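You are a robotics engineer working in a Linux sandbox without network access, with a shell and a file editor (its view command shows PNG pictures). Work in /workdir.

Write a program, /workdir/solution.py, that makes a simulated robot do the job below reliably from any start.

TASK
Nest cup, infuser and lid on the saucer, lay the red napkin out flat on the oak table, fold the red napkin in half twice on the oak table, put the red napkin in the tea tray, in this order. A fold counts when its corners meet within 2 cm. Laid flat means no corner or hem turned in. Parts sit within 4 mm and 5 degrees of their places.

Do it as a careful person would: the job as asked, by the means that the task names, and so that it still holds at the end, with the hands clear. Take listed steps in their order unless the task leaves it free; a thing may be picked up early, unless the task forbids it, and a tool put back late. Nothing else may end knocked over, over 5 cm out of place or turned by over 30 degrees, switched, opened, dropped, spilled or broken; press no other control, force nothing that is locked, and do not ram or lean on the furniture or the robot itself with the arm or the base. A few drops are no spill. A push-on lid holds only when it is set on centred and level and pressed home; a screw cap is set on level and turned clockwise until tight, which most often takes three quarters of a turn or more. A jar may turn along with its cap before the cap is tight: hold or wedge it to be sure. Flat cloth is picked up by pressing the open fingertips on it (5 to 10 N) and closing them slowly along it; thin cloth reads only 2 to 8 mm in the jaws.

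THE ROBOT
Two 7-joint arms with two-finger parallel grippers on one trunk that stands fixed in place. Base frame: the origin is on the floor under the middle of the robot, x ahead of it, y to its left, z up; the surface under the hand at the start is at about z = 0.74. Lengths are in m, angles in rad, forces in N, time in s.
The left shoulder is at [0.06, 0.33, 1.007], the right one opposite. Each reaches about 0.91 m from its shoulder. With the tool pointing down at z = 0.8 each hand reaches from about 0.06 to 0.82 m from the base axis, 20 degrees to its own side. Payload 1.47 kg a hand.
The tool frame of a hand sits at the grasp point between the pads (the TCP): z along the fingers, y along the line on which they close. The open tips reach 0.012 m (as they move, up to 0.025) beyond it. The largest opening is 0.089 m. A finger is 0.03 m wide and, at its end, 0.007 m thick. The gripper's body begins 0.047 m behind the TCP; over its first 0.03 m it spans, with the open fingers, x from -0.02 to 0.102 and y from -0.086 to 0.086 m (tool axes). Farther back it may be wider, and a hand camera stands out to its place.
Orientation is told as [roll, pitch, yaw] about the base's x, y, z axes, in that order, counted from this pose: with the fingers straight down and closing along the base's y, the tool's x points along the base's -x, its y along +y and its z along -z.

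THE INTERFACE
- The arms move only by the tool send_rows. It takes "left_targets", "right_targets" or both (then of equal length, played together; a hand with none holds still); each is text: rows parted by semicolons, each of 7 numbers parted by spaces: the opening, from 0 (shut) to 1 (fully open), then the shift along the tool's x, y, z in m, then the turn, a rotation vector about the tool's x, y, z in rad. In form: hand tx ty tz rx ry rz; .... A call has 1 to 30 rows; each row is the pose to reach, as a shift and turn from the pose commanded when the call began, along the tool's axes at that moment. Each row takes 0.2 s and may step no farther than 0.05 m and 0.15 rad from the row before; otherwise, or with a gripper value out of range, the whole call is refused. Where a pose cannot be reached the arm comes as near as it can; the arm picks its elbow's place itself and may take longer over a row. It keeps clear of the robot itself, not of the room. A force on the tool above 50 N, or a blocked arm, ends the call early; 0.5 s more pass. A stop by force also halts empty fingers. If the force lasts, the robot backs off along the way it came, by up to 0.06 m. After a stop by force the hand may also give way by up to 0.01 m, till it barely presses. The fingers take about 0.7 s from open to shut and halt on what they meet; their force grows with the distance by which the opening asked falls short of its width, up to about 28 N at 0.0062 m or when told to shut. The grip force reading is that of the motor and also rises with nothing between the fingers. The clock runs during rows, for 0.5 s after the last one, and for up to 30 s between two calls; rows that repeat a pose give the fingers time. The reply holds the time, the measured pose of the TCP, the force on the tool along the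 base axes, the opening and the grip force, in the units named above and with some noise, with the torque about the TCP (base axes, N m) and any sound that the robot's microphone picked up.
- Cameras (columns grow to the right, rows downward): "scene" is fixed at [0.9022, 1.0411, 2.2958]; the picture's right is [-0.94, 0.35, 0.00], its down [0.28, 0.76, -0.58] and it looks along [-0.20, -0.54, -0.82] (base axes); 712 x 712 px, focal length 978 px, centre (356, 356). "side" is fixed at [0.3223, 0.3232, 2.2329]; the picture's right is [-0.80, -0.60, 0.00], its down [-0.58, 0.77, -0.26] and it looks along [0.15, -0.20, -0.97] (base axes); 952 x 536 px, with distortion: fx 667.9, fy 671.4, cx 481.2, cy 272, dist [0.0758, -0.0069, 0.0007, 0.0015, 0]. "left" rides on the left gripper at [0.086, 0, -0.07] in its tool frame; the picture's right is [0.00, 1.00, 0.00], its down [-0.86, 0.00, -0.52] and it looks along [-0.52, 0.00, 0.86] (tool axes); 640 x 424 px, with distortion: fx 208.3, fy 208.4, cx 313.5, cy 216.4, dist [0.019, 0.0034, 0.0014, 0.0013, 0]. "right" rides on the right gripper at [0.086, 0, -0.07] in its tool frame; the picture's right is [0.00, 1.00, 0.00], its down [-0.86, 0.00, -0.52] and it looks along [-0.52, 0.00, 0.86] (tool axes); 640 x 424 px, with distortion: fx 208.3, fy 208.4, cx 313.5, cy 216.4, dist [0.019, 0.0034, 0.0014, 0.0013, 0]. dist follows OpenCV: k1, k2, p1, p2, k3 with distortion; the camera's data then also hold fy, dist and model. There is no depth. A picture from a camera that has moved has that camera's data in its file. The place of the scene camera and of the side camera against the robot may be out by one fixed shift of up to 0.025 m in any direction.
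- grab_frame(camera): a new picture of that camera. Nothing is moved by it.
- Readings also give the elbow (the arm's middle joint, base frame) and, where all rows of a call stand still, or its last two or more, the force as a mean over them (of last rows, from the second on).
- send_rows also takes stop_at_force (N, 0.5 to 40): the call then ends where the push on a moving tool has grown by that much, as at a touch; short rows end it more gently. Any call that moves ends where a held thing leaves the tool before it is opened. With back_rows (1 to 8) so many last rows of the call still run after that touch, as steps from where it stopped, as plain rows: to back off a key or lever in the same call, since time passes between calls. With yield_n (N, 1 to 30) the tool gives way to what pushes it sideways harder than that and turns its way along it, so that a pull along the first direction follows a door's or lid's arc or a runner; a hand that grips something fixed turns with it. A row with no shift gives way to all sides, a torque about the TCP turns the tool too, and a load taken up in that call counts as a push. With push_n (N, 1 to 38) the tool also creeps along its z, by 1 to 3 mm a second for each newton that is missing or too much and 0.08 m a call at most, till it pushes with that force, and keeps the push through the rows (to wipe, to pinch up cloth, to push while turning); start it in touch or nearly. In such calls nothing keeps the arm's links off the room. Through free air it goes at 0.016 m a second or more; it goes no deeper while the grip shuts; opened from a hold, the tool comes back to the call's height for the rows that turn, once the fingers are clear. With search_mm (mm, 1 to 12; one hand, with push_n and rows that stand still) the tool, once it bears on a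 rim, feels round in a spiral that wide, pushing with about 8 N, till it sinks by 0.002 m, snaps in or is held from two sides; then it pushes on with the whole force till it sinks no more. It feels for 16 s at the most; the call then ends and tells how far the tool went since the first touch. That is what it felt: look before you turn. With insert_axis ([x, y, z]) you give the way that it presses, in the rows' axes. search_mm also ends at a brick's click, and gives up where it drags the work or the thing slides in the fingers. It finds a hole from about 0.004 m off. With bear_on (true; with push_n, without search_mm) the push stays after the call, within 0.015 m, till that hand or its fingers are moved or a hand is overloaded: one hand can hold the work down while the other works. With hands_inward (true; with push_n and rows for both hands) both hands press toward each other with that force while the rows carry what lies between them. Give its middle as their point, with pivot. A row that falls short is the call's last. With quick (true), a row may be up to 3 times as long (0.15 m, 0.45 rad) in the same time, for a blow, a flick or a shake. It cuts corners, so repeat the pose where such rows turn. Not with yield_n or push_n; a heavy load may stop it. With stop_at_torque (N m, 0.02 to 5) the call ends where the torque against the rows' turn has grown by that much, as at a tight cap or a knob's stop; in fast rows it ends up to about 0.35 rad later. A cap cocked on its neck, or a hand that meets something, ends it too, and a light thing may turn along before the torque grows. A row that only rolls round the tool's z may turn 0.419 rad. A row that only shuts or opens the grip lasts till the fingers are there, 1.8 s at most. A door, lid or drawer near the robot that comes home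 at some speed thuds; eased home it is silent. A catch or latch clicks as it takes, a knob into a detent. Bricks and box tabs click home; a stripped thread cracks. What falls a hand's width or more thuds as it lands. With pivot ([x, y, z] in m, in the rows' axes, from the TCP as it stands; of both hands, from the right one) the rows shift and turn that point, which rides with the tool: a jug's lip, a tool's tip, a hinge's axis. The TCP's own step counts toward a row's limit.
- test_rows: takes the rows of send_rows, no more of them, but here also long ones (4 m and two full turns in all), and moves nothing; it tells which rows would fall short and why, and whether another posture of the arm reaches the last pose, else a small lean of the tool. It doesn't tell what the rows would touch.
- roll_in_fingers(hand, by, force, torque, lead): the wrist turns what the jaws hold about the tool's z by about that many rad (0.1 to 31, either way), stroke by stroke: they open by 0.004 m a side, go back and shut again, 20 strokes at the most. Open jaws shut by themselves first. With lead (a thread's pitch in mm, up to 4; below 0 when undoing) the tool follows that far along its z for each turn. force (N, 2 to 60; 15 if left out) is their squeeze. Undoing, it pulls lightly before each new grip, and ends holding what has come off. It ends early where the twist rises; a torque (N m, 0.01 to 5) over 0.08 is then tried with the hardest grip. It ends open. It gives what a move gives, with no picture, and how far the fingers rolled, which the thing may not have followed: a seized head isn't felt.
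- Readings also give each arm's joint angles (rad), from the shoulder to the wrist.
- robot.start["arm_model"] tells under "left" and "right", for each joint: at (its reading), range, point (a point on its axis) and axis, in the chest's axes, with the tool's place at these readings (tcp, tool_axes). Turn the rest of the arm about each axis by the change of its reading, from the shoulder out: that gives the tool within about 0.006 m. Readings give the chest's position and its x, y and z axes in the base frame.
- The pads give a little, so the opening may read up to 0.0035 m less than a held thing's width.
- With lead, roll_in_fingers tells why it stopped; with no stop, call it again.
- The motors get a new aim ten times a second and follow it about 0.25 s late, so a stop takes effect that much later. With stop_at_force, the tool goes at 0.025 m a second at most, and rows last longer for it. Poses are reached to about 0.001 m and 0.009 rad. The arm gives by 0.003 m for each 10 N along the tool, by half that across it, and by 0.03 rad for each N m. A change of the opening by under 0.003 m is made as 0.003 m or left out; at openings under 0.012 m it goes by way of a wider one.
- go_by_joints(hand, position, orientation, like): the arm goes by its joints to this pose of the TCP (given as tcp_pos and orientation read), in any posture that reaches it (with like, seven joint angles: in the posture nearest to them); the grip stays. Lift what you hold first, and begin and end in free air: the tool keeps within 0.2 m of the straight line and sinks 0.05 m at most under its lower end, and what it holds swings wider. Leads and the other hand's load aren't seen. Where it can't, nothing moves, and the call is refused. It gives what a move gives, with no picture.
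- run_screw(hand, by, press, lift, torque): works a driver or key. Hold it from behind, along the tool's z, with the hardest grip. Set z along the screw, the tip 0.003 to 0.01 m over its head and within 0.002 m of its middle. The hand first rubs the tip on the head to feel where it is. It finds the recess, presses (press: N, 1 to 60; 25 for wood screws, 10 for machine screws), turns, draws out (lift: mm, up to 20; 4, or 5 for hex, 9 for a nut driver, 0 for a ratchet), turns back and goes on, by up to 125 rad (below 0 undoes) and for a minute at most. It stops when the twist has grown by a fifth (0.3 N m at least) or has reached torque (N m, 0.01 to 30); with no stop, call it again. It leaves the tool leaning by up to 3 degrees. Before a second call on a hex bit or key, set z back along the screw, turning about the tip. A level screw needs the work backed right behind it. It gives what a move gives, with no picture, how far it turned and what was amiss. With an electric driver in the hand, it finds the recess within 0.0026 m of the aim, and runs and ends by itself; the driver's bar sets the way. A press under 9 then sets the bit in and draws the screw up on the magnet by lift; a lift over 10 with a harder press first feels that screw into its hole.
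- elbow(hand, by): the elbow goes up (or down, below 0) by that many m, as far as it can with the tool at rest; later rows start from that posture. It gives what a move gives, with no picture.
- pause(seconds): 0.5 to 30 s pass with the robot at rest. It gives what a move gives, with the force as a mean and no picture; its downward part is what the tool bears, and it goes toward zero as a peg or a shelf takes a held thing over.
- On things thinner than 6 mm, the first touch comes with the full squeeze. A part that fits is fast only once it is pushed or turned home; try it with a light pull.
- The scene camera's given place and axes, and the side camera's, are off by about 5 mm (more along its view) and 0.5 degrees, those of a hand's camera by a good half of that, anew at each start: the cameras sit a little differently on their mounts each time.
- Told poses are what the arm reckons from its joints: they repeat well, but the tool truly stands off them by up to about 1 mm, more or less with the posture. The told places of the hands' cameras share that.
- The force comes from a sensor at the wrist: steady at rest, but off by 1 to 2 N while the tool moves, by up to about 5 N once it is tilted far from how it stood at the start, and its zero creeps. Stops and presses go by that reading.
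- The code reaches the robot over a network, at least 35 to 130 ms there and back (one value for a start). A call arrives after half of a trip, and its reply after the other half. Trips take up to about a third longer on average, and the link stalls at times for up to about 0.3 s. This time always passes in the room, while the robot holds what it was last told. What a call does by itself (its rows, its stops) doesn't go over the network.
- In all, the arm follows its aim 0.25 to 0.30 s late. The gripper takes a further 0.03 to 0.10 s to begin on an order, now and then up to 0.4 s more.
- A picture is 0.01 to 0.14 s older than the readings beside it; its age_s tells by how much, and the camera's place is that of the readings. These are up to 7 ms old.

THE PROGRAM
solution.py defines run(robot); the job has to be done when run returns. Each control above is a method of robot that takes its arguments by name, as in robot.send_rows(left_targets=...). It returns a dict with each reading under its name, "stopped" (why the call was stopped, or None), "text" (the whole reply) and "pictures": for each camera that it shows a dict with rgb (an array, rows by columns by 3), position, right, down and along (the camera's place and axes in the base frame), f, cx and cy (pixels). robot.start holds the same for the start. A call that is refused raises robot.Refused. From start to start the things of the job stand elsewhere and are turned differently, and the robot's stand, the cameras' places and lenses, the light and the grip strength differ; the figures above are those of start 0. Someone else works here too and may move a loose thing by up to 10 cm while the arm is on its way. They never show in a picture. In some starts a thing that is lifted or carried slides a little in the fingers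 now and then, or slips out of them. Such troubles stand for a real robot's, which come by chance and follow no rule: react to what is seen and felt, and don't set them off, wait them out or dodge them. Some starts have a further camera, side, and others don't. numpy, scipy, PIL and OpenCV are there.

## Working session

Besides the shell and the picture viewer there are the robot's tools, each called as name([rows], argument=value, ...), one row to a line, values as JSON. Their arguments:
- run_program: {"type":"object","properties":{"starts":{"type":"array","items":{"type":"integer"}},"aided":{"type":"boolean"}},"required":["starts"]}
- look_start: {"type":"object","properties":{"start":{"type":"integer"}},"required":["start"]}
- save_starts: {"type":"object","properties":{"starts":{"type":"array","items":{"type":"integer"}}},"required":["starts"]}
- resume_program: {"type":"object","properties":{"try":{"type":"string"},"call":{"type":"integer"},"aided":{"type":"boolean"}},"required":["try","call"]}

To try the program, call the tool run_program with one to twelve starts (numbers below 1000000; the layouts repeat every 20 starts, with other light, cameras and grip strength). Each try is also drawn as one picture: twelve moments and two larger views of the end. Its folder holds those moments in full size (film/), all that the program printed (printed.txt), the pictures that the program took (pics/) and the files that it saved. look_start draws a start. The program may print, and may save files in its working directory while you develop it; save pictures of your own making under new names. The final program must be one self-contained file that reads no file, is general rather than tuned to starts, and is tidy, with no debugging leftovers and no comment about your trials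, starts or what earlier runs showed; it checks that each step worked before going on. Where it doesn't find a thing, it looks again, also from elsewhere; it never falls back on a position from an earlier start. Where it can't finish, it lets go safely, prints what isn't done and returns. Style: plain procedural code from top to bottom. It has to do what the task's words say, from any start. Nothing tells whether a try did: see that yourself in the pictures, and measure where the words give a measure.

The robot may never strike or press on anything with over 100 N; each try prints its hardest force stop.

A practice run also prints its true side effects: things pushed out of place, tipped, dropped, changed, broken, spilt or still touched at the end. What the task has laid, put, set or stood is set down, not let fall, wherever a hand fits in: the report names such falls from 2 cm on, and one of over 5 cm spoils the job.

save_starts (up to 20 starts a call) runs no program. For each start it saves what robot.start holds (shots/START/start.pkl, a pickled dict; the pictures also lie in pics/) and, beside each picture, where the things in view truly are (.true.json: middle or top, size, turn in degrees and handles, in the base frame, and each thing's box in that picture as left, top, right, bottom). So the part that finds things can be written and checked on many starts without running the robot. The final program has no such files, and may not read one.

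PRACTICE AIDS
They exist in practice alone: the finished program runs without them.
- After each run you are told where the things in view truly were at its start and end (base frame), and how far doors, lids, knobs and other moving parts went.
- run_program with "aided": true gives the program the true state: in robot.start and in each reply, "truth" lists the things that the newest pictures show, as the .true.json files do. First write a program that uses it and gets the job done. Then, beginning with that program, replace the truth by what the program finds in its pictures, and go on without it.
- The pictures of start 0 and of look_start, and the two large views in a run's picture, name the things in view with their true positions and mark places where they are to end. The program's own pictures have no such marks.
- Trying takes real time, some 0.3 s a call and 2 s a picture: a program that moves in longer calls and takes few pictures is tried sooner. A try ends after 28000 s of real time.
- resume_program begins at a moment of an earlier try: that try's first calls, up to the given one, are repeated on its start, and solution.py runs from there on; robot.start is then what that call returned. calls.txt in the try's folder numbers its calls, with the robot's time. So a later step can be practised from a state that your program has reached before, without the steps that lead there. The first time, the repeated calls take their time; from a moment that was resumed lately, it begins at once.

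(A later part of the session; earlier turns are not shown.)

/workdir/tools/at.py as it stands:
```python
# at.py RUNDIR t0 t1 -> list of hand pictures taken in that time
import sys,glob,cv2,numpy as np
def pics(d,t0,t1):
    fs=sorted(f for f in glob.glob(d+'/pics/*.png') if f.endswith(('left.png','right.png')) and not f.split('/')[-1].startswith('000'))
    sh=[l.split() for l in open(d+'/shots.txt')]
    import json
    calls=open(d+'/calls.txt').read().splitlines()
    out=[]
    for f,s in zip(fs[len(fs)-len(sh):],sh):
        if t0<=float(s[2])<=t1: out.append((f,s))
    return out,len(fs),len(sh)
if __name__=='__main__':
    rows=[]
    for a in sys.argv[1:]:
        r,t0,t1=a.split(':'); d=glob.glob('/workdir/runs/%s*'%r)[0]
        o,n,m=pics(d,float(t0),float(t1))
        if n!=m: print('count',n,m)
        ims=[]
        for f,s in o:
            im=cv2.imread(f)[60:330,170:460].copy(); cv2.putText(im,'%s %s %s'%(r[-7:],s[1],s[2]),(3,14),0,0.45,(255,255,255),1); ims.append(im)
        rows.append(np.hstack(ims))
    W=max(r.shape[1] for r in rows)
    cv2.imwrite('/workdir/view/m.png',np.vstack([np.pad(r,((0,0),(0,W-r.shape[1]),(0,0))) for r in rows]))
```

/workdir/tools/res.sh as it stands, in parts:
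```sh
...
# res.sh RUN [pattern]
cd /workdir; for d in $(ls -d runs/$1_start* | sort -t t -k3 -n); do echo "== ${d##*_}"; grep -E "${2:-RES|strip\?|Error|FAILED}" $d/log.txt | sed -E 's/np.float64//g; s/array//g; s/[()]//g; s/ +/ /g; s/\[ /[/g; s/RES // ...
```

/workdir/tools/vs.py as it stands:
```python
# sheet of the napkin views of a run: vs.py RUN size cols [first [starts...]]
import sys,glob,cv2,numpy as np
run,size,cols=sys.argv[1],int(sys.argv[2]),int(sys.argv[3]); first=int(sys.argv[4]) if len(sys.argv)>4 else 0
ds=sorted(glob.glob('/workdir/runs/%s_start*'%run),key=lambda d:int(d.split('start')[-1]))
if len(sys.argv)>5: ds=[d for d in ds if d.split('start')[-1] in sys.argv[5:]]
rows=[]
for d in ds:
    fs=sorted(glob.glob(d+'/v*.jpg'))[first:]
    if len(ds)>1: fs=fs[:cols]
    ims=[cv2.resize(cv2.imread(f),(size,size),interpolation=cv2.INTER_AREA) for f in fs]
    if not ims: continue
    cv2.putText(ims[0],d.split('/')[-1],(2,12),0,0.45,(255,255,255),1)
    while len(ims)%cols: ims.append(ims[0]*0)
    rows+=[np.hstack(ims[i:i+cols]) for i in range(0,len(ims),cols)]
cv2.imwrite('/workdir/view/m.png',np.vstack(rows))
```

View /workdir/view/m.png

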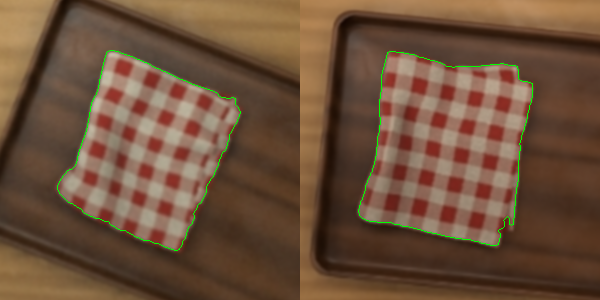

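run_program(starts=[20,27,28,32,33,34], aided=true)

```text
start 20: the program ran to its end; ended at 619 s after 354 calls; force stops 0; side effects: none; picture: runs/188_start20/film.png
truly, at the start (base frame, m): green cup middle [0.584, -0.339, 0.783], turned -108.0 degrees; steel infuser middle [0.48, -0.305, 0.777], turned -108.0 degrees; green lid middle [0.563, -0.227, 0.761], turned -108.0 degrees; red napkin middle [0.708, 0.429, 0.758], its own corners [[0.748, 0.464, 0.741], [0.803, 0.397, 0.744], [0.682, 0.284, 0.741], [0.596, 0.501, 0.741]], 32% lying open; oak table top [0.674, -0.085, 0.74], turned 90.0 degrees; tea tray top [0.538, -0.303, 0.746], turned 72.0 degrees; tea tray middle [0.538, -0.303, 0.751], turned 72.0 degrees; saucer middle [0.49, -0.453, 0.752], turned -108.0 degrees
truly, at the end (base frame, m): green cup middle [0.489, -0.453, 0.787], turned -108.0 degrees; steel infuser middle [0.489, -0.453, 0.804], turned -108.0 degrees; green lid middle [0.489, -0.453, 0.844], turned -108.0 degrees; red napkin middle [0.421, 0.117, 0.753], its own corners [[0.478, 0.172, 0.741], [0.477, 0.162, 0.744], [0.468, 0.16, 0.747], [0.446, 0.156, 0.757]], 16% lying open; oak table top [0.674, -0.085, 0.74], turned 90.0 degrees; tea tray top [0.538, -0.303, 0.746], turned 72.0 degrees; saucer middle [0.49, -0.453, 0.752], turned -108.0 degrees; tea tray middle [0.538, -0.303, 0.751], turned 72.0 degrees
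timeout 0

start 27: the program ran to its end; ended at 644 s after 366 calls; force stops 0; side effects: none; picture: runs/188_start27/film.png
truly, at the start (base frame, m): green cup middle [0.436, -0.163, 0.783], turned 116.0 degrees; steel infuser middle [0.535, -0.115, 0.777], turned 116.0 degrees; green lid middle [0.529, -0.229, 0.761], turned 116.0 degrees; red napkin middle [0.588, 0.434, 0.76], its own corners [[0.614, 0.461, 0.741], [0.67, 0.45, 0.776], [0.641, 0.376, 0.747], [0.488, 0.445, 0.741]], 24% lying open; oak table top [0.624, -0.085, 0.74], turned 90.0 degrees; tea tray top [0.494, -0.157, 0.746], turned -64.0 degrees; tea tray middle [0.494, -0.157, 0.751], turned -64.0 degrees; saucer middle [0.425, -0.015, 0.752], turned 116.0 degrees
truly, at the end (base frame, m): green cup middle [0.424, -0.015, 0.787], turned 116.0 degrees; steel infuser middle [0.424, -0.016, 0.804], turned 116.0 degrees; green lid middle [0.424, -0.017, 0.844], turned 116.0 degrees; red napkin middle [0.52, 0.23, 0.747], its own corners [[0.571, 0.329, 0.743], [0.557, 0.31, 0.741], [0.53, 0.315, 0.741], [0.559, 0.328, 0.75]], 25% lying open; oak table top [0.624, -0.085, 0.74], turned 90.0 degrees; tea tray top [0.494, -0.157, 0.746], turned -64.0 degrees; saucer middle [0.426, -0.015, 0.752], turned 116.0 degrees; tea tray middle [0.494, -0.157, 0.751], turned -64.0 degrees
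timeout 2

start 28: the program ran to its end; ended at 719 s after 389 calls; force stops 0; side effects: none; picture: runs/188_start28/film.png
truly, at the start (base frame, m): green cup middle [0.488, -0.128, 0.783], turned -96.0 degrees; steel infuser middle [0.378, -0.118, 0.777], turned -96.0 degrees; green lid middle [0.443, -0.023, 0.761], turned -96.0 degrees; red napkin middle [0.667, 0.375, 0.757], its own corners [[0.696, 0.405, 0.741], [0.755, 0.36, 0.741], [0.702, 0.241, 0.741], [0.548, 0.425, 0.741]], 31% lying open; oak table top [0.674, -0.085, 0.74], turned 90.0 degrees; tea tray top [0.435, -0.103, 0.746], turned 84.0 degrees; tea tray middle [0.435, -0.103, 0.751], turned 84.0 degrees; saucer middle [0.42, -0.26, 0.752], turned -96.0 degrees
truly, at the end (base frame, m): green cup middle [0.419, -0.26, 0.787], turned -98.0 degrees; steel infuser middle [0.419, -0.26, 0.804], turned -95.0 degrees; green lid middle [0.418, -0.26, 0.844], turned -99.0 degrees; red napkin middle [0.469, 0.337, 0.741], its own corners [[0.305, 0.17, 0.741], [0.306, 0.497, 0.741], [0.639, 0.507, 0.741], [0.638, 0.169, 0.741]], 100% lying open; oak table top [0.674, -0.085, 0.74], turned 90.0 degrees; tea tray top [0.435, -0.103, 0.746], turned 85.0 degrees; tea tray middle [0.435, -0.103, 0.751], turned 85.0 degrees; red tape gun middle [0.668, 0.834, 0.769], turned 10.0 degrees
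timeout 0

start 32: the program ran to its end; ended at 596 s after 340 calls; force stops 0; side effects: none; picture: runs/188_start32/film.png
truly, at the start (base frame, m): green cup middle [0.35, -0.386, 0.783], turned 89.0 degrees; steel infuser middle [0.46, -0.388, 0.777], turned 89.0 degrees; green lid middle [0.404, -0.487, 0.761], turned 89.0 degrees; red napkin middle [0.642, 0.332, 0.756], its own corners [[0.679, 0.36, 0.741], [0.74, 0.309, 0.752], [0.646, 0.254, 0.741], [0.547, 0.427, 0.741]], 32% lying open; oak table top [0.674, -0.185, 0.74], turned 90.0 degrees; tea tray top [0.405, -0.407, 0.746], turned -91.0 degrees; tea tray middle [0.405, -0.407, 0.751], turned -91.0 degrees; saucer middle [0.407, -0.249, 0.752], turned 89.0 degrees
truly, at the end (base frame, m): green cup middle [0.407, -0.248, 0.787], turned 89.0 degrees; steel infuser middle [0.407, -0.249, 0.804], turned 89.0 degrees; green lid middle [0.406, -0.249, 0.844], turned 85.0 degrees; red napkin middle [0.464, 0.092, 0.742], its own corners [[0.616, -0.091, 0.741], [0.63, 0.232, 0.749], [0.318, 0.273, 0.741], [0.288, -0.053, 0.742]], 95% lying open; oak table top [0.674, -0.185, 0.74], turned 90.0 degrees; tea tray top [0.405, -0.407, 0.746], turned -91.0 degrees; saucer middle [0.408, -0.249, 0.752], turned 89.0 degrees; tea tray middle [0.405, -0.407, 0.751], turned -91.0 degrees
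timeout 0

start 33: the program ran to its end; ended at 623 s after 347 calls; force stops 0; side effects: none; picture: runs/188_start33/film.png
truly, at the start (base frame, m): green cup middle [0.577, -0.237, 0.783], turned -34.0 degrees; steel infuser middle [0.516, -0.329, 0.777], turned -34.0 degrees; green lid middle [0.464, -0.227, 0.761], turned -34.0 degrees; red napkin middle [0.681, 0.341, 0.757], its own corners [[0.711, 0.393, 0.741], [0.742, 0.377, 0.761], [0.688, 0.226, 0.741], [0.569, 0.389, 0.741]], 32% lying open; oak table top [0.674, -0.135, 0.74], turned 90.0 degrees; tea tray top [0.53, -0.272, 0.746], turned 146.0 degrees; tea tray middle [0.53, -0.272, 0.751], turned 146.0 degrees; saucer middle [0.661, -0.36, 0.752], turned -34.0 degrees
truly, at the end (base frame, m): green cup middle [0.661, -0.361, 0.787], turned -34.0 degrees; steel infuser middle [0.662, -0.362, 0.804], turned -34.0 degrees; green lid middle [0.662, -0.362, 0.844], turned -34.0 degrees; red napkin middle [0.544, 0.12, 0.746], its own corners [[0.606, 0.213, 0.746], [0.603, 0.175, 0.74], [0.589, 0.182, 0.742], [0.585, 0.218, 0.741]], 27% lying open; oak table top [0.674, -0.135, 0.74], turned 90.0 degrees; tea tray top [0.53, -0.272, 0.746], turned 146.0 degrees; tea tray middle [0.53, -0.272, 0.751], turned 146.0 degrees
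timeout 2

start 34: the program ran to its end; ended at 649 s after 357 calls; force stops 0; side effects: none; picture: runs/188_start34/film.png
truly, at the start (base frame, m): green cup middle [0.608, -0.2, 0.783], turned -19.0 degrees; steel infuser middle [0.572, -0.303, 0.777], turned -19.0 degrees; green lid middle [0.496, -0.218, 0.761], turned -19.0 degrees; red napkin middle [0.66, 0.383, 0.753], its own corners [[0.685, 0.428, 0.741], [0.759, 0.4, 0.741], [0.678, 0.283, 0.741], [0.547, 0.42, 0.741]], 34% lying open; oak table top [0.674, -0.085, 0.74], turned 90.0 degrees; tea tray top [0.571, -0.245, 0.746], turned 161.0 degrees
truly, at the end (base frame, m): green cup middle [0.719, -0.299, 0.787], turned -20.0 degrees; steel infuser middle [0.718, -0.299, 0.804], turned -19.0 degrees; green lid middle [0.717, -0.299, 0.844], turned -19.0 degrees; red napkin middle [0.51, -0.213, 0.749], its own corners [[0.618, -0.177, 0.747], [0.594, -0.191, 0.746], [0.594, -0.15, 0.748], [0.614, -0.17, 0.747]], 27% lying open; oak table top [0.674, -0.085, 0.74], turned 90.0 degrees; tea tray top [0.571, -0.245, 0.746], turned 161.0 degrees; tea tray middle [0.571, -0.245, 0.751], turned 161.0 degrees; saucer middle [0.72, -0.297, 0.752], turned -19.0 degrees
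timeout 2
```

```bash
cd /workdir; for s in 20 27 28 32 33 34; do echo == $s; grep -E "RES (packet|end|start)|strip\?|carry|pair|drag|shake|FAIL|Error" runs/188_start$s/log.txt | sed -E 's/array//g; s/np.float64//g; s/tip \[.*//' | cut -c1-135; done
```

```text
== 20
 107.3  146 drag (([0.5925, 0.5229]), 0.92, 0) (([0.6826, 0.2869]), 0.52, 0)
 144.3  249 pair (([0.6934, 0.346 ]), 0.88, 2) (([0.686 , 0.0931]), 0.98, 1)
 205.3  415 pair (([0.6433, 0.0452]), 0.42, 1) (([0.3426, 0.0084]), 0.98, 0)
 261.1  558 pair (([0.642 , 0.0579]), 0.95, 0) (([0.3117, 0.0382]), 0.96, 3)
 316.6  712 pair (([0.638 , 0.3704]), 0.96, 0) (([0.633 , 0.0616]), 0.56, 3)
 367.2  831 pair (([0.6418, 0.3564]), 0.95, 0) (([0.3123, 0.3592]), 0.95, 1)
 422.0  960 pair (([0.646 , 0.0508]), 0.98, 2) (([0.3157, 0.0172]), 0.95, 1)
 526.4 1229    strip? [0.3399 0.1704] fill 0.971 turn 21 [  5.  29. 313. 316. 336. 339.] [0.93, 0.94, 0.73, 0.87]
 526.4 1230 RES start a [-171 -167  145  169] s [78 82 65 82] z [1 1 2 1] max 339 
 576.1 1409 RES end a [-145 -122 -111 -150] s [130 148 121 132] z [1 1 4 1] max 41 
 584.6 1417 RES packet? [0.185  0.1801] fill 0.916 [ 5. 29. 30. 32. 36. 41.] [0.82, 0.86, 0.49, 0.51, 0.74, 0.34]
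 584.6 1418    strip? [0.185  0.1801] fill 0.916 turn 17 [ 5. 29. 30. 32. 36. 41.] [0.82, 0.86, 0.49, 0.51, 0.74, 0.34]
 584.6 1418 shake left [0.4206 0.1792] 0.86
== 27
 110.4  149 drag (([0.4696, 0.4514]), 0.9, 0) (([0.6191, 0.3399]), 0.66, 0)
 134.5  218 drag (([0.4695, 0.4476]), 0.91, 0) (([0.644 , 0.3709]), 0.75, 0)
 172.6  342 pair (([0.6677, 0.3035]), 0.98, 1) (([0.3842, 0.1808]), 0.35, 3)
 229.7  490 pair (([0.6352, 0.1618]), 0.38, 0) (([0.3609, 0.1518]), 0.97, 3)
 284.0  646 pair (([0.6419, 0.1747]), 0.96, 3) (([0.3085, 0.1477]), 0.97, 2)
 302.7  665 pair (([0.641 , 0.1738]), 0.96, 3) (([0.3085, 0.1471]), 0.98, 2)
 318.1  681 pair (([0.6319, 0.4798]), 0.44, 0) (([0.6415, 0.1747]), 0.95, 3)
 370.9  813 pair (([0.643 , 0.1816]), 0.97, 3) (([0.3095, 0.1388]), 0.97, 2)
 423.1  930 pair (([0.6386, 0.4602]), 0.74, 3) (([0.6445, 0.1608]), 0.98, 2)
 479.0 1056 pair (([0.6401, 0.1804]), 0.96, 2) (([0.3085, 0.1703]), 0.94, 1)
 595.9 1344    strip? [0.3417 0.1665] fill 0.960 turn 21 [  9.  12. 322. 329. 334. 341.] [0.79, 0.98, 0.78, 0.79]
 595.9 1345 RES start a [-163 -170  159  171] s [78 76 75 78] z [1 6 2 1] max 341 
 643.9 1497 RES end a [-121  -97 -128 -140] s [130 143 147 144] z [ 1  1 10  3] max 43 
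== 28
 106.3  143 drag (([0.5455, 0.424 ]), 0.97, 3) (([0.6991, 0.2432]), 0.97, 0)
 142.1  252 pair (([0.4849, 0.4057]), 0.88, 3) (([0.334 , 0.2281]), 0.85, 0)
 207.3  422 pair (([0.709 , 0.3584]), 0.96, 2) (([0.6034, 0.2433]), 0.56, 2)
 273.9  623 pair (([0.6277, 0.1643]), 0.47, 0) (([0.3342, 0.141 ]), 0.95, 0)
 330.1  755 pair (([0.6401, 0.1857]), 0.94, 0) (([0.3069, 0.1688]), 0.96, 3)
 348.2  773 pair (([0.64  , 0.1862]), 0.95, 0) (([0.3072, 0.1687]), 0.96, 3)
 366.1  791 pair (([0.6141, 0.4977]), 0.6, 1) (([0.6397, 0.1864]), 0.95, 0)
 419.1  904 pair (([0.6362, 0.1864]), 0.93, 0) (([0.3075, 0.1668]), 0.97, 3)
 438.7  923 pair (([0.6369, 0.1877]), 0.92, 0) (([0.3077, 0.1657]), 0.95, 3)
 499.7 1064 pair (([0.6374, 0.2006]), 0.94, 3) (([0.3112, 0.157 ]), 0.95, 2)
 517.8 1082 pair (([0.6018, 0.5277]), 0.9, 0) (([0.6385, 0.2013]), 0.93, 3)
 573.4 1210 pair (([0.6405, 0.1767]), 0.98, 3) (([0.308 , 0.1642]), 0.95, 2)
 594.8 1233 pair (([0.6342, 0.5032]), 0.95, 0) (([0.6399, 0.1776]), 0.97, 3)
 655.6 1374 pair (([0.636 , 0.1724]), 0.98, 3) (([0.3024, 0.1723]), 0.97, 2)
 673.9 1393 pair (([0.6352, 0.5062]), 0.96, 0) (([0.6361, 0.1738]), 0.98, 3)
== 32
 108.1  139 drag (([0.5459, 0.4255]), 0.96, 3) (([0.6521, 0.2411]), 0.57, 3)
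 150.6  269 pair (([0.4271, 0.2315]), 0.97, 3) (([ 0.311 , -0.0523]), 0.8, 0)
 193.6  370 pair (([0.4114, 0.2349]), 0.91, 3) (([ 0.2902, -0.0495]), 0.91, 0)
 289.3  634    strip? [0.3395 0.1683] fill 0.972 turn 24 [  3.   4. 334. 336. 337. 338.] [0.81, 0.83, 0.98, 0.95]
 289.3  635 RES start a [-166 -167  168  171] s [81 77 79 78] z [1 1 1 1] max 338 
 340.6  816 RES end a [-147 -123 -133 -150] s [133 144 140 129] z [1 4 5 1] max 31 
 349.3  825 RES packet? [0.185  0.1834] fill 0.892 [ 4. 11. 16. 20. 26. 31.] [0.84, 0.73, 0.86, 0.44, 0.45]
 349.3  826    strip? [0.185  0.1834] fill 0.892 turn -73 [ 4. 11. 16. 20. 26. 31.] [0.84, 0.73, 0.86, 0.44, 0.45]
 349.3  826 shake left [0.4194 0.1765] 0.84
 381.4  927 pair (([0.572 , 0.1955]), 0.87, 3) (([0.603, 0.011]), 0.87, 2)
 445.9 1106 pair (([0.6583, 0.174 ]), 0.97, 0) (([0.5165, 0.0235]), 0.76, 0)
 497.9 1261 pair (([0.6295, 0.204 ]), 0.7, 0) (([0.3405, 0.1115]), 0.95, 1)
 556.1 1396 pair (([ 0.615 , -0.0745]), 0.97, 2) (([ 0.285 , -0.0541]), 0.96, 1)
== 33
 101.5  147 drag (([0.568 , 0.3884]), 0.95, 3) (([0.7141, 0.2125]), 0.73, 0)
 135.5  250 pair (([0.5042, 0.3244]), 0.79, 3) (([0.3551, 0.0783]), 0.43, 3)
 188.9  407 pair (([0.5958, 0.1992]), 0.96, 1) (([0.304 , 0.0754]), 0.47, 3)
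 243.8  563 pair (([0.64  , 0.3701]), 0.91, 1) (([0.6252, 0.0536]), 0.65, 0)
 300.0  712 pair (([0.622 , 0.0295]), 0.61, 0) (([0.3205, 0.0244]), 0.87, 3)
 356.4  850 pair (([0.633 , 0.0975]), 0.49, 3) (([0.3445, 0.0129]), 0.95, 2)
 419.1 1003 pair (([0.6019, 0.0634]), 0.76, 2) (([0.3048, 0.0656]), 0.96, 1)
 473.7 1137 pair (([0.6395, 0.0792]), 0.91, 1) (([0.311 , 0.0639]), 0.94, 0)
 577.5 1401    strip? [0.3421 0.1723] fill 0.956 turn 20 [  5.   9. 328. 332. 336. 340.] [0.88, 0.75, 0.68, 0.95]
 577.5 1402 RES start a [-170 -162  170  166] s [79 75 78 81] z [4 3 1 1] max 340 
 623.3 1534 RES end a [-124 -131 -149 -135] s [100 135 124  89] z [2 1 6 0] max 47 
== 34
 103.1  136 drag (([0.742, 0.46 ]), 0.51, 3) (([0.546 , 0.4191]), 0.94, 3)
 138.4  229 pair (([0.588 , 0.4252]), 0.95, 1) (([0.661 , 0.1183]), 0.97, 0)
 198.6  373 pair (([0.6361, 0.3687]), 0.96, 1) (([0.607 , 0.0392]), 0.93, 0)
 250.6  511 pair (([0.5987, 0.0371]), 0.54, 1) (([0.345 , 0.0101]), 0.95, 3)
 314.1  690 pair (([0.2917, 0.3253]), 0.84, 1) (([0.3043, 0.062 ]), 0.94, 2)
 363.3  806 pair (([0.2875, 0.3262]), 0.78, 1) (([0.2883, 0.063 ]), 0.96, 2)
 419.8  945 pair (([0.6185, 0.0603]), 0.86, 3) (([0.2836, 0.0602]), 0.95, 2)
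 534.7 1232    strip? [0.3406 0.1691] fill 0.970 turn 21 [  6.   7. 327. 333. 334. 340.] [0.96, 0.8, 0.76, 0.84]
 534.7 1233 RES start a [-170 -163  170  164] s [82 83 77 79] z [1 4 1 1] max 340 
 592.5 1440 RES end a [-143 -103 -129 -132] s [135 125 150 146] z [ 1  1 15 11] max 42 
 600.9 1449 RES packet? [0.18   0.1774] fill 0.941 [ 6. 19. 25. 37. 38. 42.] [0.87, 0.78, 0.61, 0.96]
 600.9 1450 RES carry a [91 51 77 80] s [69 60 84 80] z [ 1  1 15 11] max 42 
 600.9 1450    carry right [-0.9426  0.3338] [ 0.4286 -0.1949] 0.12 -1.2687370006906378 0 -0.6423985302431525
 644.9 1568 RES end a [173 155 141 166] s [80 59 98 85] z [7 6 8 7] max 41 
```

```bash
cd /workdir && python tools/vs.py 188 165 11
```

```text
(no output)
```

View /workdir/view/m.png

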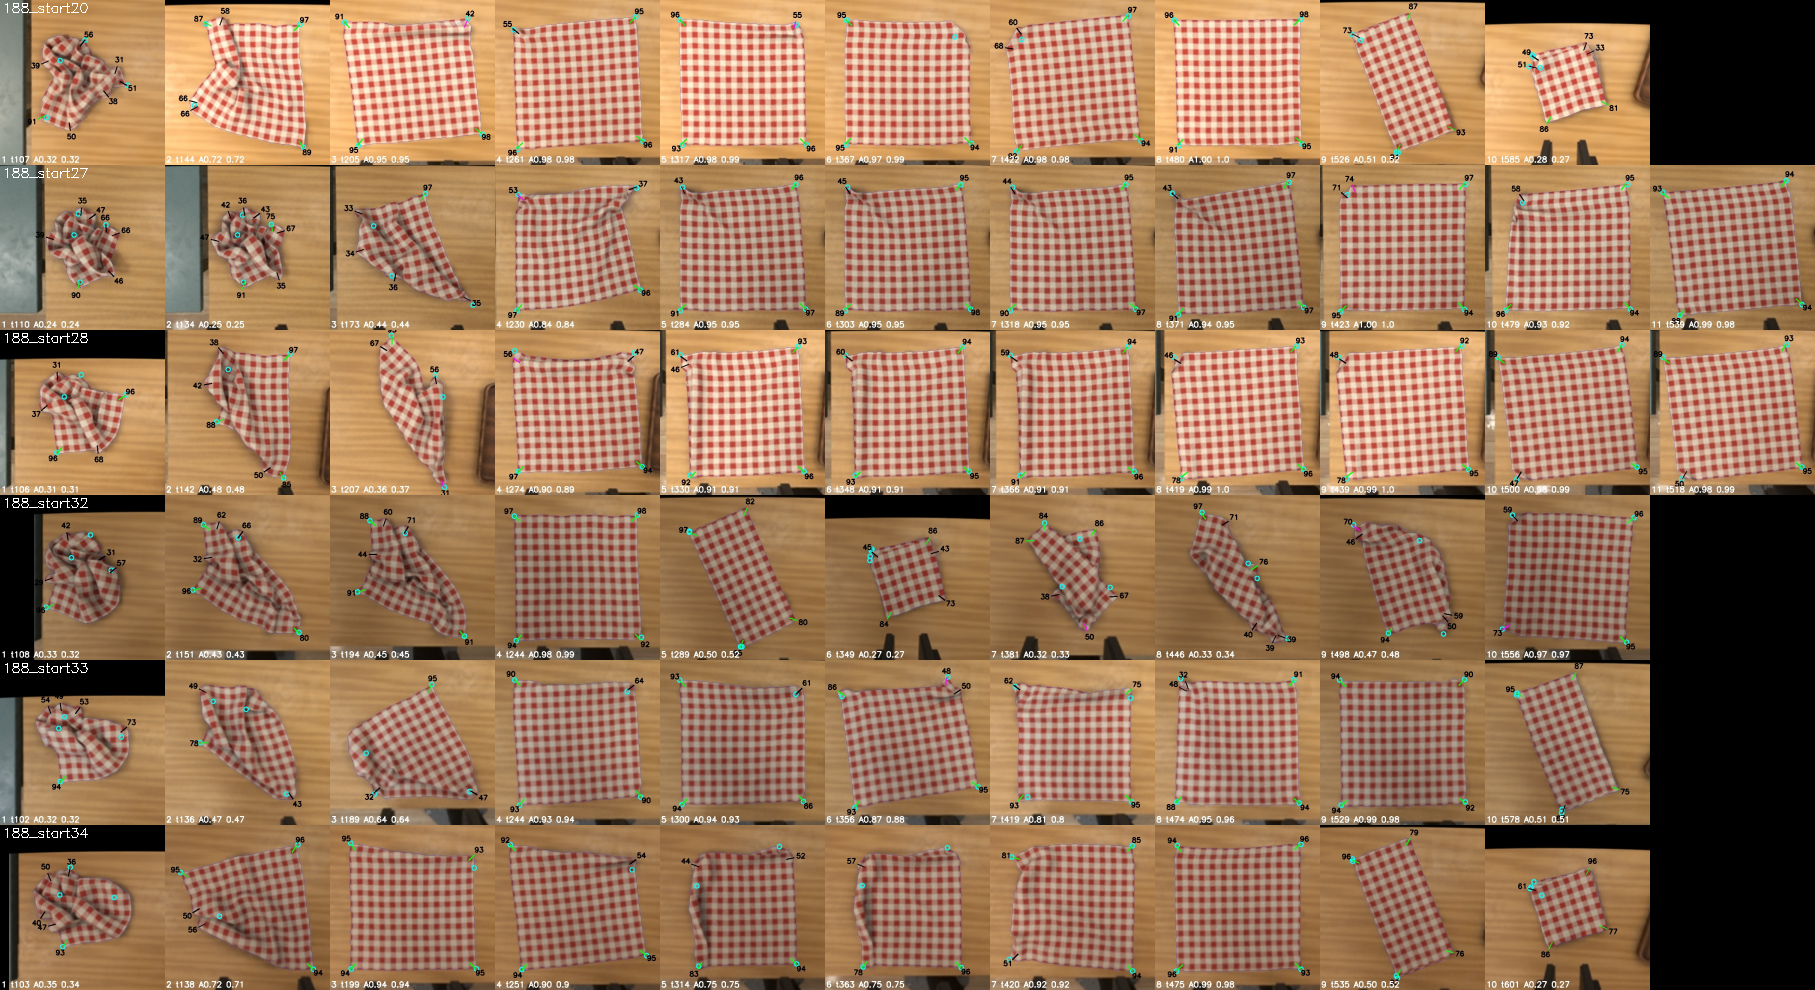

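```bash
cd /workdir && for s in 20 27 32 33 34; do echo == $s; grep -E "RES (start|pinch|hang|down|end)|rolled|stop:" runs/188_start$s/log.txt | awk '$1>280' | sed -E 's/array//g; s/np.float64//g' | grep -A7 "RES start" | head -8 | cut -c1-150; done; for s in 2 3 5 4 11; do echo == 180 $s; grep -E "RES (start|pinch|deeper|hang|down|end)" runs/180_start$s/log.txt | head -6 | cut -c1-150; done
```

```text
== 20
 526.4 1230 RES start a [-171 -167  145  169] s [78 82 65 82] z [1 1 2 1] max 339 tip [-65  29] 0.0422 0.0422
 558.7 1331 RES pinch a [-144 -134  112  142] s [74 82 60 75] z [2 1 2 1] max 286 tip [-2 75] 0.0026 0.0033
 558.7 1333    rolled [0.5  0.05] 0.3 0.13767040636545097
 564.6 1365 RES hang a [-166 -170 -176 -170] s [128 144 116 124] z [ 4 24 45  4] max 44 tip [-171  137] 0.0026 0.0033
 570.1 1396 RES down a [-145 -122 -111 -150] s [130 148 121 132] z [1 1 4 1] max 41 tip [  0 139] 0.0033 0.0033
 576.1 1409 RES end a [-145 -122 -111 -150] s [130 148 121 132] z [1 1 4 1] max 41 tip [-19 137] 0.0221 0.0224
== 27
 595.9 1345 RES start a [-163 -170  159  171] s [78 76 75 78] z [1 6 2 1] max 341 tip [-64  28] 0.0429 0.0424
 625.9 1425 RES pinch a [-142 -136  125  146] s [74 78 84 84] z [1 6 1 1] max 288 tip [-1 74] 0.0029 0.0029
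 625.9 1428    rolled [0.48 0.15] 0.3 0.13693713985969572
 632.6 1456 RES hang a [-172 -166 -176 -183] s [128 145 131 128] z [ 3 21 34  6] max 31 tip [-169  138] 0.0029 0.0029
 638.5 1482 RES down a [-120  -97 -127 -140] s [130 143 147 144] z [ 1  1 11  4] max 43 tip [ -1 137] 0.0029 0.0029
 643.0 1495    stop: [('left hand out of reach, approached as far as the arm can', 'row 9 (row 9: the arm would meet the other arm; short by 0.007 m a
 643.9 1496    stop: [('left hand out of reach, approached as far as the arm can', 'row 1 (row 1: the arm would meet the other arm; short by 0.031 m a
 643.9 1497 RES end a [-121  -97 -128 -140] s [130 143 147 144] z [ 1  1 10  3] max 43 tip [ 47 135] 0.0221 0.0216
== 32
 289.3  635 RES start a [-166 -167  168  171] s [81 77 79 78] z [1 1 1 1] max 338 tip [-60  38] 0.0429 0.0423
 322.7  732 RES pinch a [-145 -135  131  141] s [69 73 81 75] z [1 1 1 1] max 287 tip [-2 75] 0.0029 0.0032
 322.7  735    rolled [0.5  0.05] 0.3 0.13742974319361018
 329.1  768 RES hang a [-167 -168 -180 -172] s [130 138 137 123] z [ 4 22 26  5] max 27 tip [-170  137] 0.0029 0.0032
 334.6  799 RES down a [-147 -123 -134 -150] s [133 144 141 129] z [1 4 5 1] max 31 tip [  0 138] 0.0029 0.0032
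 340.6  816 RES end a [-147 -123 -133 -150] s [133 144 140 129] z [1 4 5 1] max 31 tip [-20 138] 0.022 0.0223
 415.5 1025    stop: stopped in row 7 (right hand): the held thing left the tool; the commanded pose is now the measured one {'left': ([0.461 , 0.2361
 471.7 1181    stop: stopped in row 4 (right hand): the force on the tool changed by as much as was asked; the commanded pose now lies on the row's li
== 33
 577.5 1402 RES start a [-170 -162  170  166] s [79 75 78 81] z [4 3 1 1] max 340 tip [-66  26] 0.0428 0.0425
 606.6 1472 RES pinch a [-143 -131  136  146] s [73 72 76 67] z [5 3 1 1] max 289 tip [ 0 77] 0.0119 0.0031
 606.6 1473    rolled [0.5  0.05] 0.3 0.14007728418515533
 612.2 1497 RES hang a [-135 -164 -178 -140] s [ 99 135 126  92] z [ 1 21  9  1] max 54 tip [-170  141] 0.0119 0.0027
 617.5 1520 RES down a [-124 -131 -149 -135] s [100 135 124  89] z [2 1 6 0] max 47 tip [ -1 141] 0.0119 0.0027
 623.3 1534 RES end a [-124 -131 -149 -135] s [100 135 124  89] z [2 1 6 0] max 47 tip [-20 139] 0.0221 0.0221
== 34
 534.7 1233 RES start a [-170 -163  170  164] s [82 83 77 79] z [1 4 1 1] max 340 tip [-67  25] 0.0424 0.0428
 575.4 1367 RES pinch a [-137 -129  131  133] s [80 81 81 79] z [1 4 2 1] max 270 tip [-1 75] 0.0029 0.0032
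 575.4 1369    rolled [0.5  0.05] 0.3 0.14193233906730598
 581.2 1400 RES hang a [-171 -166 -175 -173] s [130 143 146 141] z [ 3 23 28 21] max 30 tip [-170  142] 0.0029 0.0032
 586.6 1427 RES down a [-143 -103 -128 -132] s [135 125 150 146] z [ 1  1 14 11] max 42 tip [ -1 143] 0.0029 0.0032
 592.5 1440 RES end a [-143 -103 -129 -132] s [135 125 150 146] z [ 1  1 15 11] max 42 tip [-20 142] 0.022 0.0224
 618.2 1483 RES pinch a [94 50 77 80] s [76 62 86 86] z [ 1  1 13  8] max 46 tip [  7 345] 0.022 0.0108
 626.8 1514 RES hang a [195 179 215 211] s [65 61 69 61] z [ 7 16 33  7] max 40 tip [-213  619] 0.022 0.0108
== 180 2
 281.0  611 RES start a [-164 -165  171  173] s [82 84 81 80] z [1 2 5 1] max 338 tip [-62  26] 0.0429 0.0423
 300.4  670 RES pinch a [-135 -131  134  139] s [74 78 80 79] z [1 1 5 1] max 274 tip [ 3 76] 0.0027 0.0045
 314.1  729 RES deeper a [-114 -110  117  127] s [79 83 84 79] z [1 1 4 1] max 241 tip [ 2 75] 0.0033 0.0048
 320.3  773 RES hang a [-173 -170 -191 -184] s [141 153 153 143] z [17 31 43 21] max 34 tip [-170  140] 0.0033 0.0048
 325.8  813 RES down a [-140 -122 -118 -138] s [135 147 149 137] z [1 1 7 1] max 27 tip [ -1 139] 0.0033 0.0048
 332.6  836 RES end a [-140 -122 -119 -137] s [135 147 147 136] z [1 1 6 1] max 25 tip [-21 140] 0.0219 0.0219
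== 180 3
 284.6  592 RES start a [-170 -167  167  165] s [76 80 80 81] z [5 6 8 1] max 337 tip [-75   3] 0.0428 0.0424
 312.1  685 RES pinch a [-129 -125  130  133] s [82 85 81 79] z [4 7 8 1] max 262 tip [-3 79] 0.0036 0.0027
 330.0  769 RES deeper a [-114 -111  108  110] s [81 85 82 80] z [4 6 8 1] max 224 tip [-2 79] 0.0036 0.0027
 335.8  808 RES hang a [-164 -159 -187 -176] s [146 149 148 142] z [34 38 45 37] max 29 tip [-170  144] 0.0036 0.0027
 342.9  854 RES down a [-119 -111 -116 -122] s [147 151 149 144] z [1 1 8 2] max 13 tip [  0 143] 0.0036 0.0027
 347.7  881 RES end a [-119 -111 -117 -122] s [147 151 149 144] z [1 1 8 2] max 13 tip [ 22 143] 0.0225 0.0221
== 180 5
 334.1  789 RES start a [-168 -167  166  169] s [81 80 79 79] z [1 8 3 1] max 337 tip [-60  28] 0.0425 0.0422
 353.2  850 RES pinch a [-134 -133  130  132] s [80 77 80 80] z [1 9 3 1] max 266 tip [ 0 76] 0.0044 0.0031
 370.2  927 RES deeper a [-114 -113  111  114] s [81 77 78 79] z [ 1 10  3  1] max 228 tip [ 0 76] 0.0041 0.0031
 376.0  963 RES hang a [-177 -148 -187 -184] s [144 141 143 142] z [31 38 43 36] max 39 tip [-170  141] 0.0041 0.0027
 381.3  998 RES down a [-122 -111 -118 -121] s [147 150 145 146] z [1 1 6 2] max 11 tip [  0 142] 0.0041 0.0031
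 387.3 1016 RES end a [-122 -111 -118 -121] s [147 149 145 145] z [1 1 6 2] max 11 tip [-20 141] 0.0221 0.0221
== 180 4
 306.5  674 RES start a [-162 -170  166  166] s [87 77 79 72] z [1 2 9 6] max 336 tip [-66   7] 0.0423 0.0428
 327.0  738 RES pinch a [-131 -129  129  129] s [78 75 78 72] z [1 2 8 6] max 261 tip [-2 76] 0.0032 0.0036
 339.7  797 RES deeper a [-118 -116  114  119] s [89 88 79 70] z [1 2 4 6] max 238 tip [-1 76] 0.0032 0.0027
 345.6  833 RES hang a [-191 -189 -191 -192] s [180 174 140 121] z [23 33 40 22] max 59 tip [-170  143] 0.0032 0.0027
 351.1  867 RES down a [-130 -108 -119 -136] s [184 190 152 133] z [ 2  1  3 10] max 64 tip [ -1 144] 0.0032 0.0027
 356.9  886 RES end a [-130 -109 -119 -136] s [184 190 152 133] z [ 2  1  3 10] max 64 tip [-20 143] 0.0224 0.0216
== 180 11
```

```bash
cd /workdir && python tools/at.py 188_start32:305:345 188_start27:610:650 188_start33:590:630 188_start34:548:602
```

```text
(no output)
```

View /workdir/view/m.png

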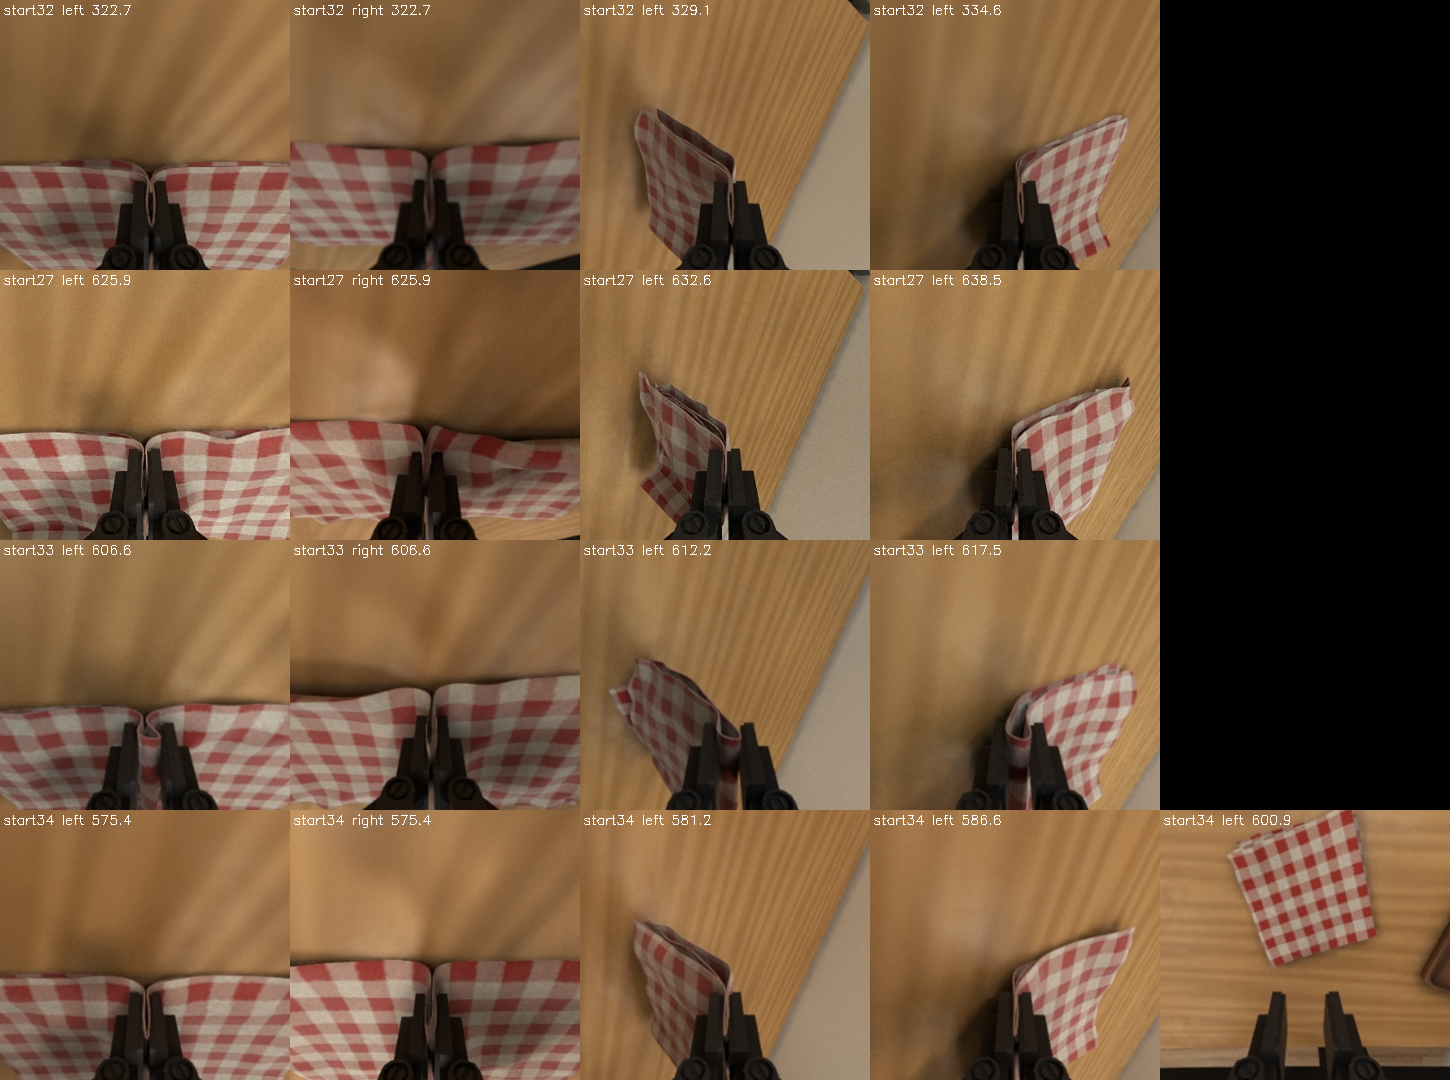

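```bash
cd /workdir && python - <<'E'
import cv2,numpy as np
L=[(20,4,'tl'),(20,5,'tr'),(20,6,'tr'),(20,7,'tl'),(28,5,'tl'),(28,8,'tl'),(28,10,'bl'),(27,5,'tl'),(27,8,'tl'),(27,9,'tl'),(27,10,'tl'),(33,4,'tr'),(33,5,'tr'),(33,6,'tr'),(33,7,'tl'),(33,8,'tl'),(34,3,'tr'),(34,4,'tr'),(32,10,'tl'),(32,10,'bl'),(34,7,'tl')]
ims=[]
for s,v,c in L:
    im=cv2.imread('runs/188_start%d/v%02d.jpg'%(s,v))
    y=20 if c[0]=='t' else 280; x=10 if c[1]=='l' else 285
    im=cv2.resize(im[y:y+145,x:x+145],(232,232),interpolation=cv2.INTER_CUBIC); cv2.putText(im,'%d v%d'%(s,v),(3,228),0,0.6,(255,255,255),2); ims.append(im)
cv2.imwrite('view/m.png',np.vstack([np.hstack(ims[i:i+7]) for i in range(0,21,7)]))
E
sed -n '/^ 330.1/,/^ 419.1/p' runs/188_start28/log.txt | grep -v TRUE | sed -E 's/array//g; s/np.float64//g' | cut -c1-230; sed -n '/^ 205.3/,/^ 480/p' runs/188_start20/log.txt | grep -E "lay|pinched|close|taut|stop" | sed -E 's/array//g; s/np.float64//g' | cut -c1-130
```

```text
 330.1  755 pair (([0.6401, 0.1857]), 0.94, 0) (([0.3069, 0.1688]), 0.96, 3)
 335.1  759    close look left 1 [-0.6863  0.3137] 0.94 0.97
 339.4  764    stop: [('right hand out of reach, approached as far as the arm can', 'row 3 (row 3: the arm would meet the other arm; short by 0.016 m and 0.0 rad)')] {'right': ([0.2647, 0.2015, 0.8485])}
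 348.2  773 pair (([0.64  , 0.1862]), 0.95, 0) (([0.3072, 0.1687]), 0.96, 3)
 352.8  778    close look left 1 [0.     1.7721] 0.95 0.98
 352.8  778    jump refused right [0.2487 0.1978 0.939 ] -3.0572287445390383 it found no way there; nothing moved
 356.9  781    stop: [('right hand out of reach, approached as far as the arm can', 'row 16 (row 16: the arm would meet the other arm; short by 0.005 m and 0.0 rad)')] {'right': ([0.2492, 0.1936, 0.9429])}
 357.8  782    stop: [('right hand out of reach, approached as far as the arm can', 'row 1 (row 1: the arm would meet the other arm; short by 0.029 m and 0.0 rad)')] {'right': ([0.2489, 0.1939, 0.9418])}
 366.1  791 pair (([0.6141, 0.4977]), 0.6, 1) (([0.6397, 0.1864]), 0.95, 0)
 369.8  796    close look left 1 [4.1934 1.5   ] 0.60 0.85
 374.9  801    close look right 1 [1.     1.3579] 0.95 0.98
 378.6  807    uneven [ 0.03 -0.04]
 387.9  831    pinched [0.002, 0.002]
 387.9  831    lay way 1 half 0.142 [((-3.0), 0, (-0.1), 0.035), ((-1.5), -0.5, (-0.1), 0.013)]
 209.1  418    close look left 1 [ 4.0442 -1.    ] 0.42 0.91
 213.3  423    close look right 1 [-4.     -2.6152] 0.98 0.98
 230.5  472    pinched [0.002, 0.002]
 230.5  472    lay way 1 half 0.142 [((-3.1), 0, (1.4), 0.035), ((-3.0), -0.2, (1.5), 0.013)]
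 264.7  562    close look left 1 [-0.6655  0.3345] 0.95 0.97
 269.1  566    close look right 1 [-4.2365 -0.2635] 0.96 0.99
 284.6  620    pinched [0.002, 0.0017]
 284.6  620    lay way 1 half 0.152 [((-3.0), 0, (1.5), 0.013), ((-3.0), 0, (1.5), 0.013)]
 320.3  715    close look left 1 [-1.5294 -2.5   ] 0.96 0.97
 323.6  719    close look right 1 [-11.0589  -8.0589] 0.56 0.48
 339.2  757    pinched [0.002, 0.0023]
 339.2  757    lay way 1 half 0.146 [((-1.6), 0, (0.0), 0.013), ((-2.7), 0, (-0.5), 0.035)]
 370.5  835    close look left 1 [-1.8579 -1.5   ] 0.95 0.96
 375.1  839    close look right 1 [-2.1152 -3.5   ] 0.95 0.95
 392.3  884    pinched [0.002, 0.0023]
 392.3  884    lay way -1 half 0.140 [((-3.1), 0, (1.6), 0.013), ((-1.6), -0.65, (1.6), 0.051)]
 425.8  963    close look left 1 [-1.3726 -1.3726] 0.98 0.97
 429.4  967    close look right 1 [-3.3137 -1.    ] 0.95 0.94
 450.2 1022    pinched [0.0023, 0.002]
 450.2 1022    lay way 1 half 0.152 [((-3.1), 0, (1.5), 0.013), ((-3.0), 0, (1.5), 0.013)]
 499.1 1133    pinched [0.002, 0.002]
 558.7 1329    pinched [0.0026, 0.0033]
 587.7 1421    close look left 1 [-3.  -1.5] 0.86 0.87
 601.4 1461    pinched [0.0023]
```

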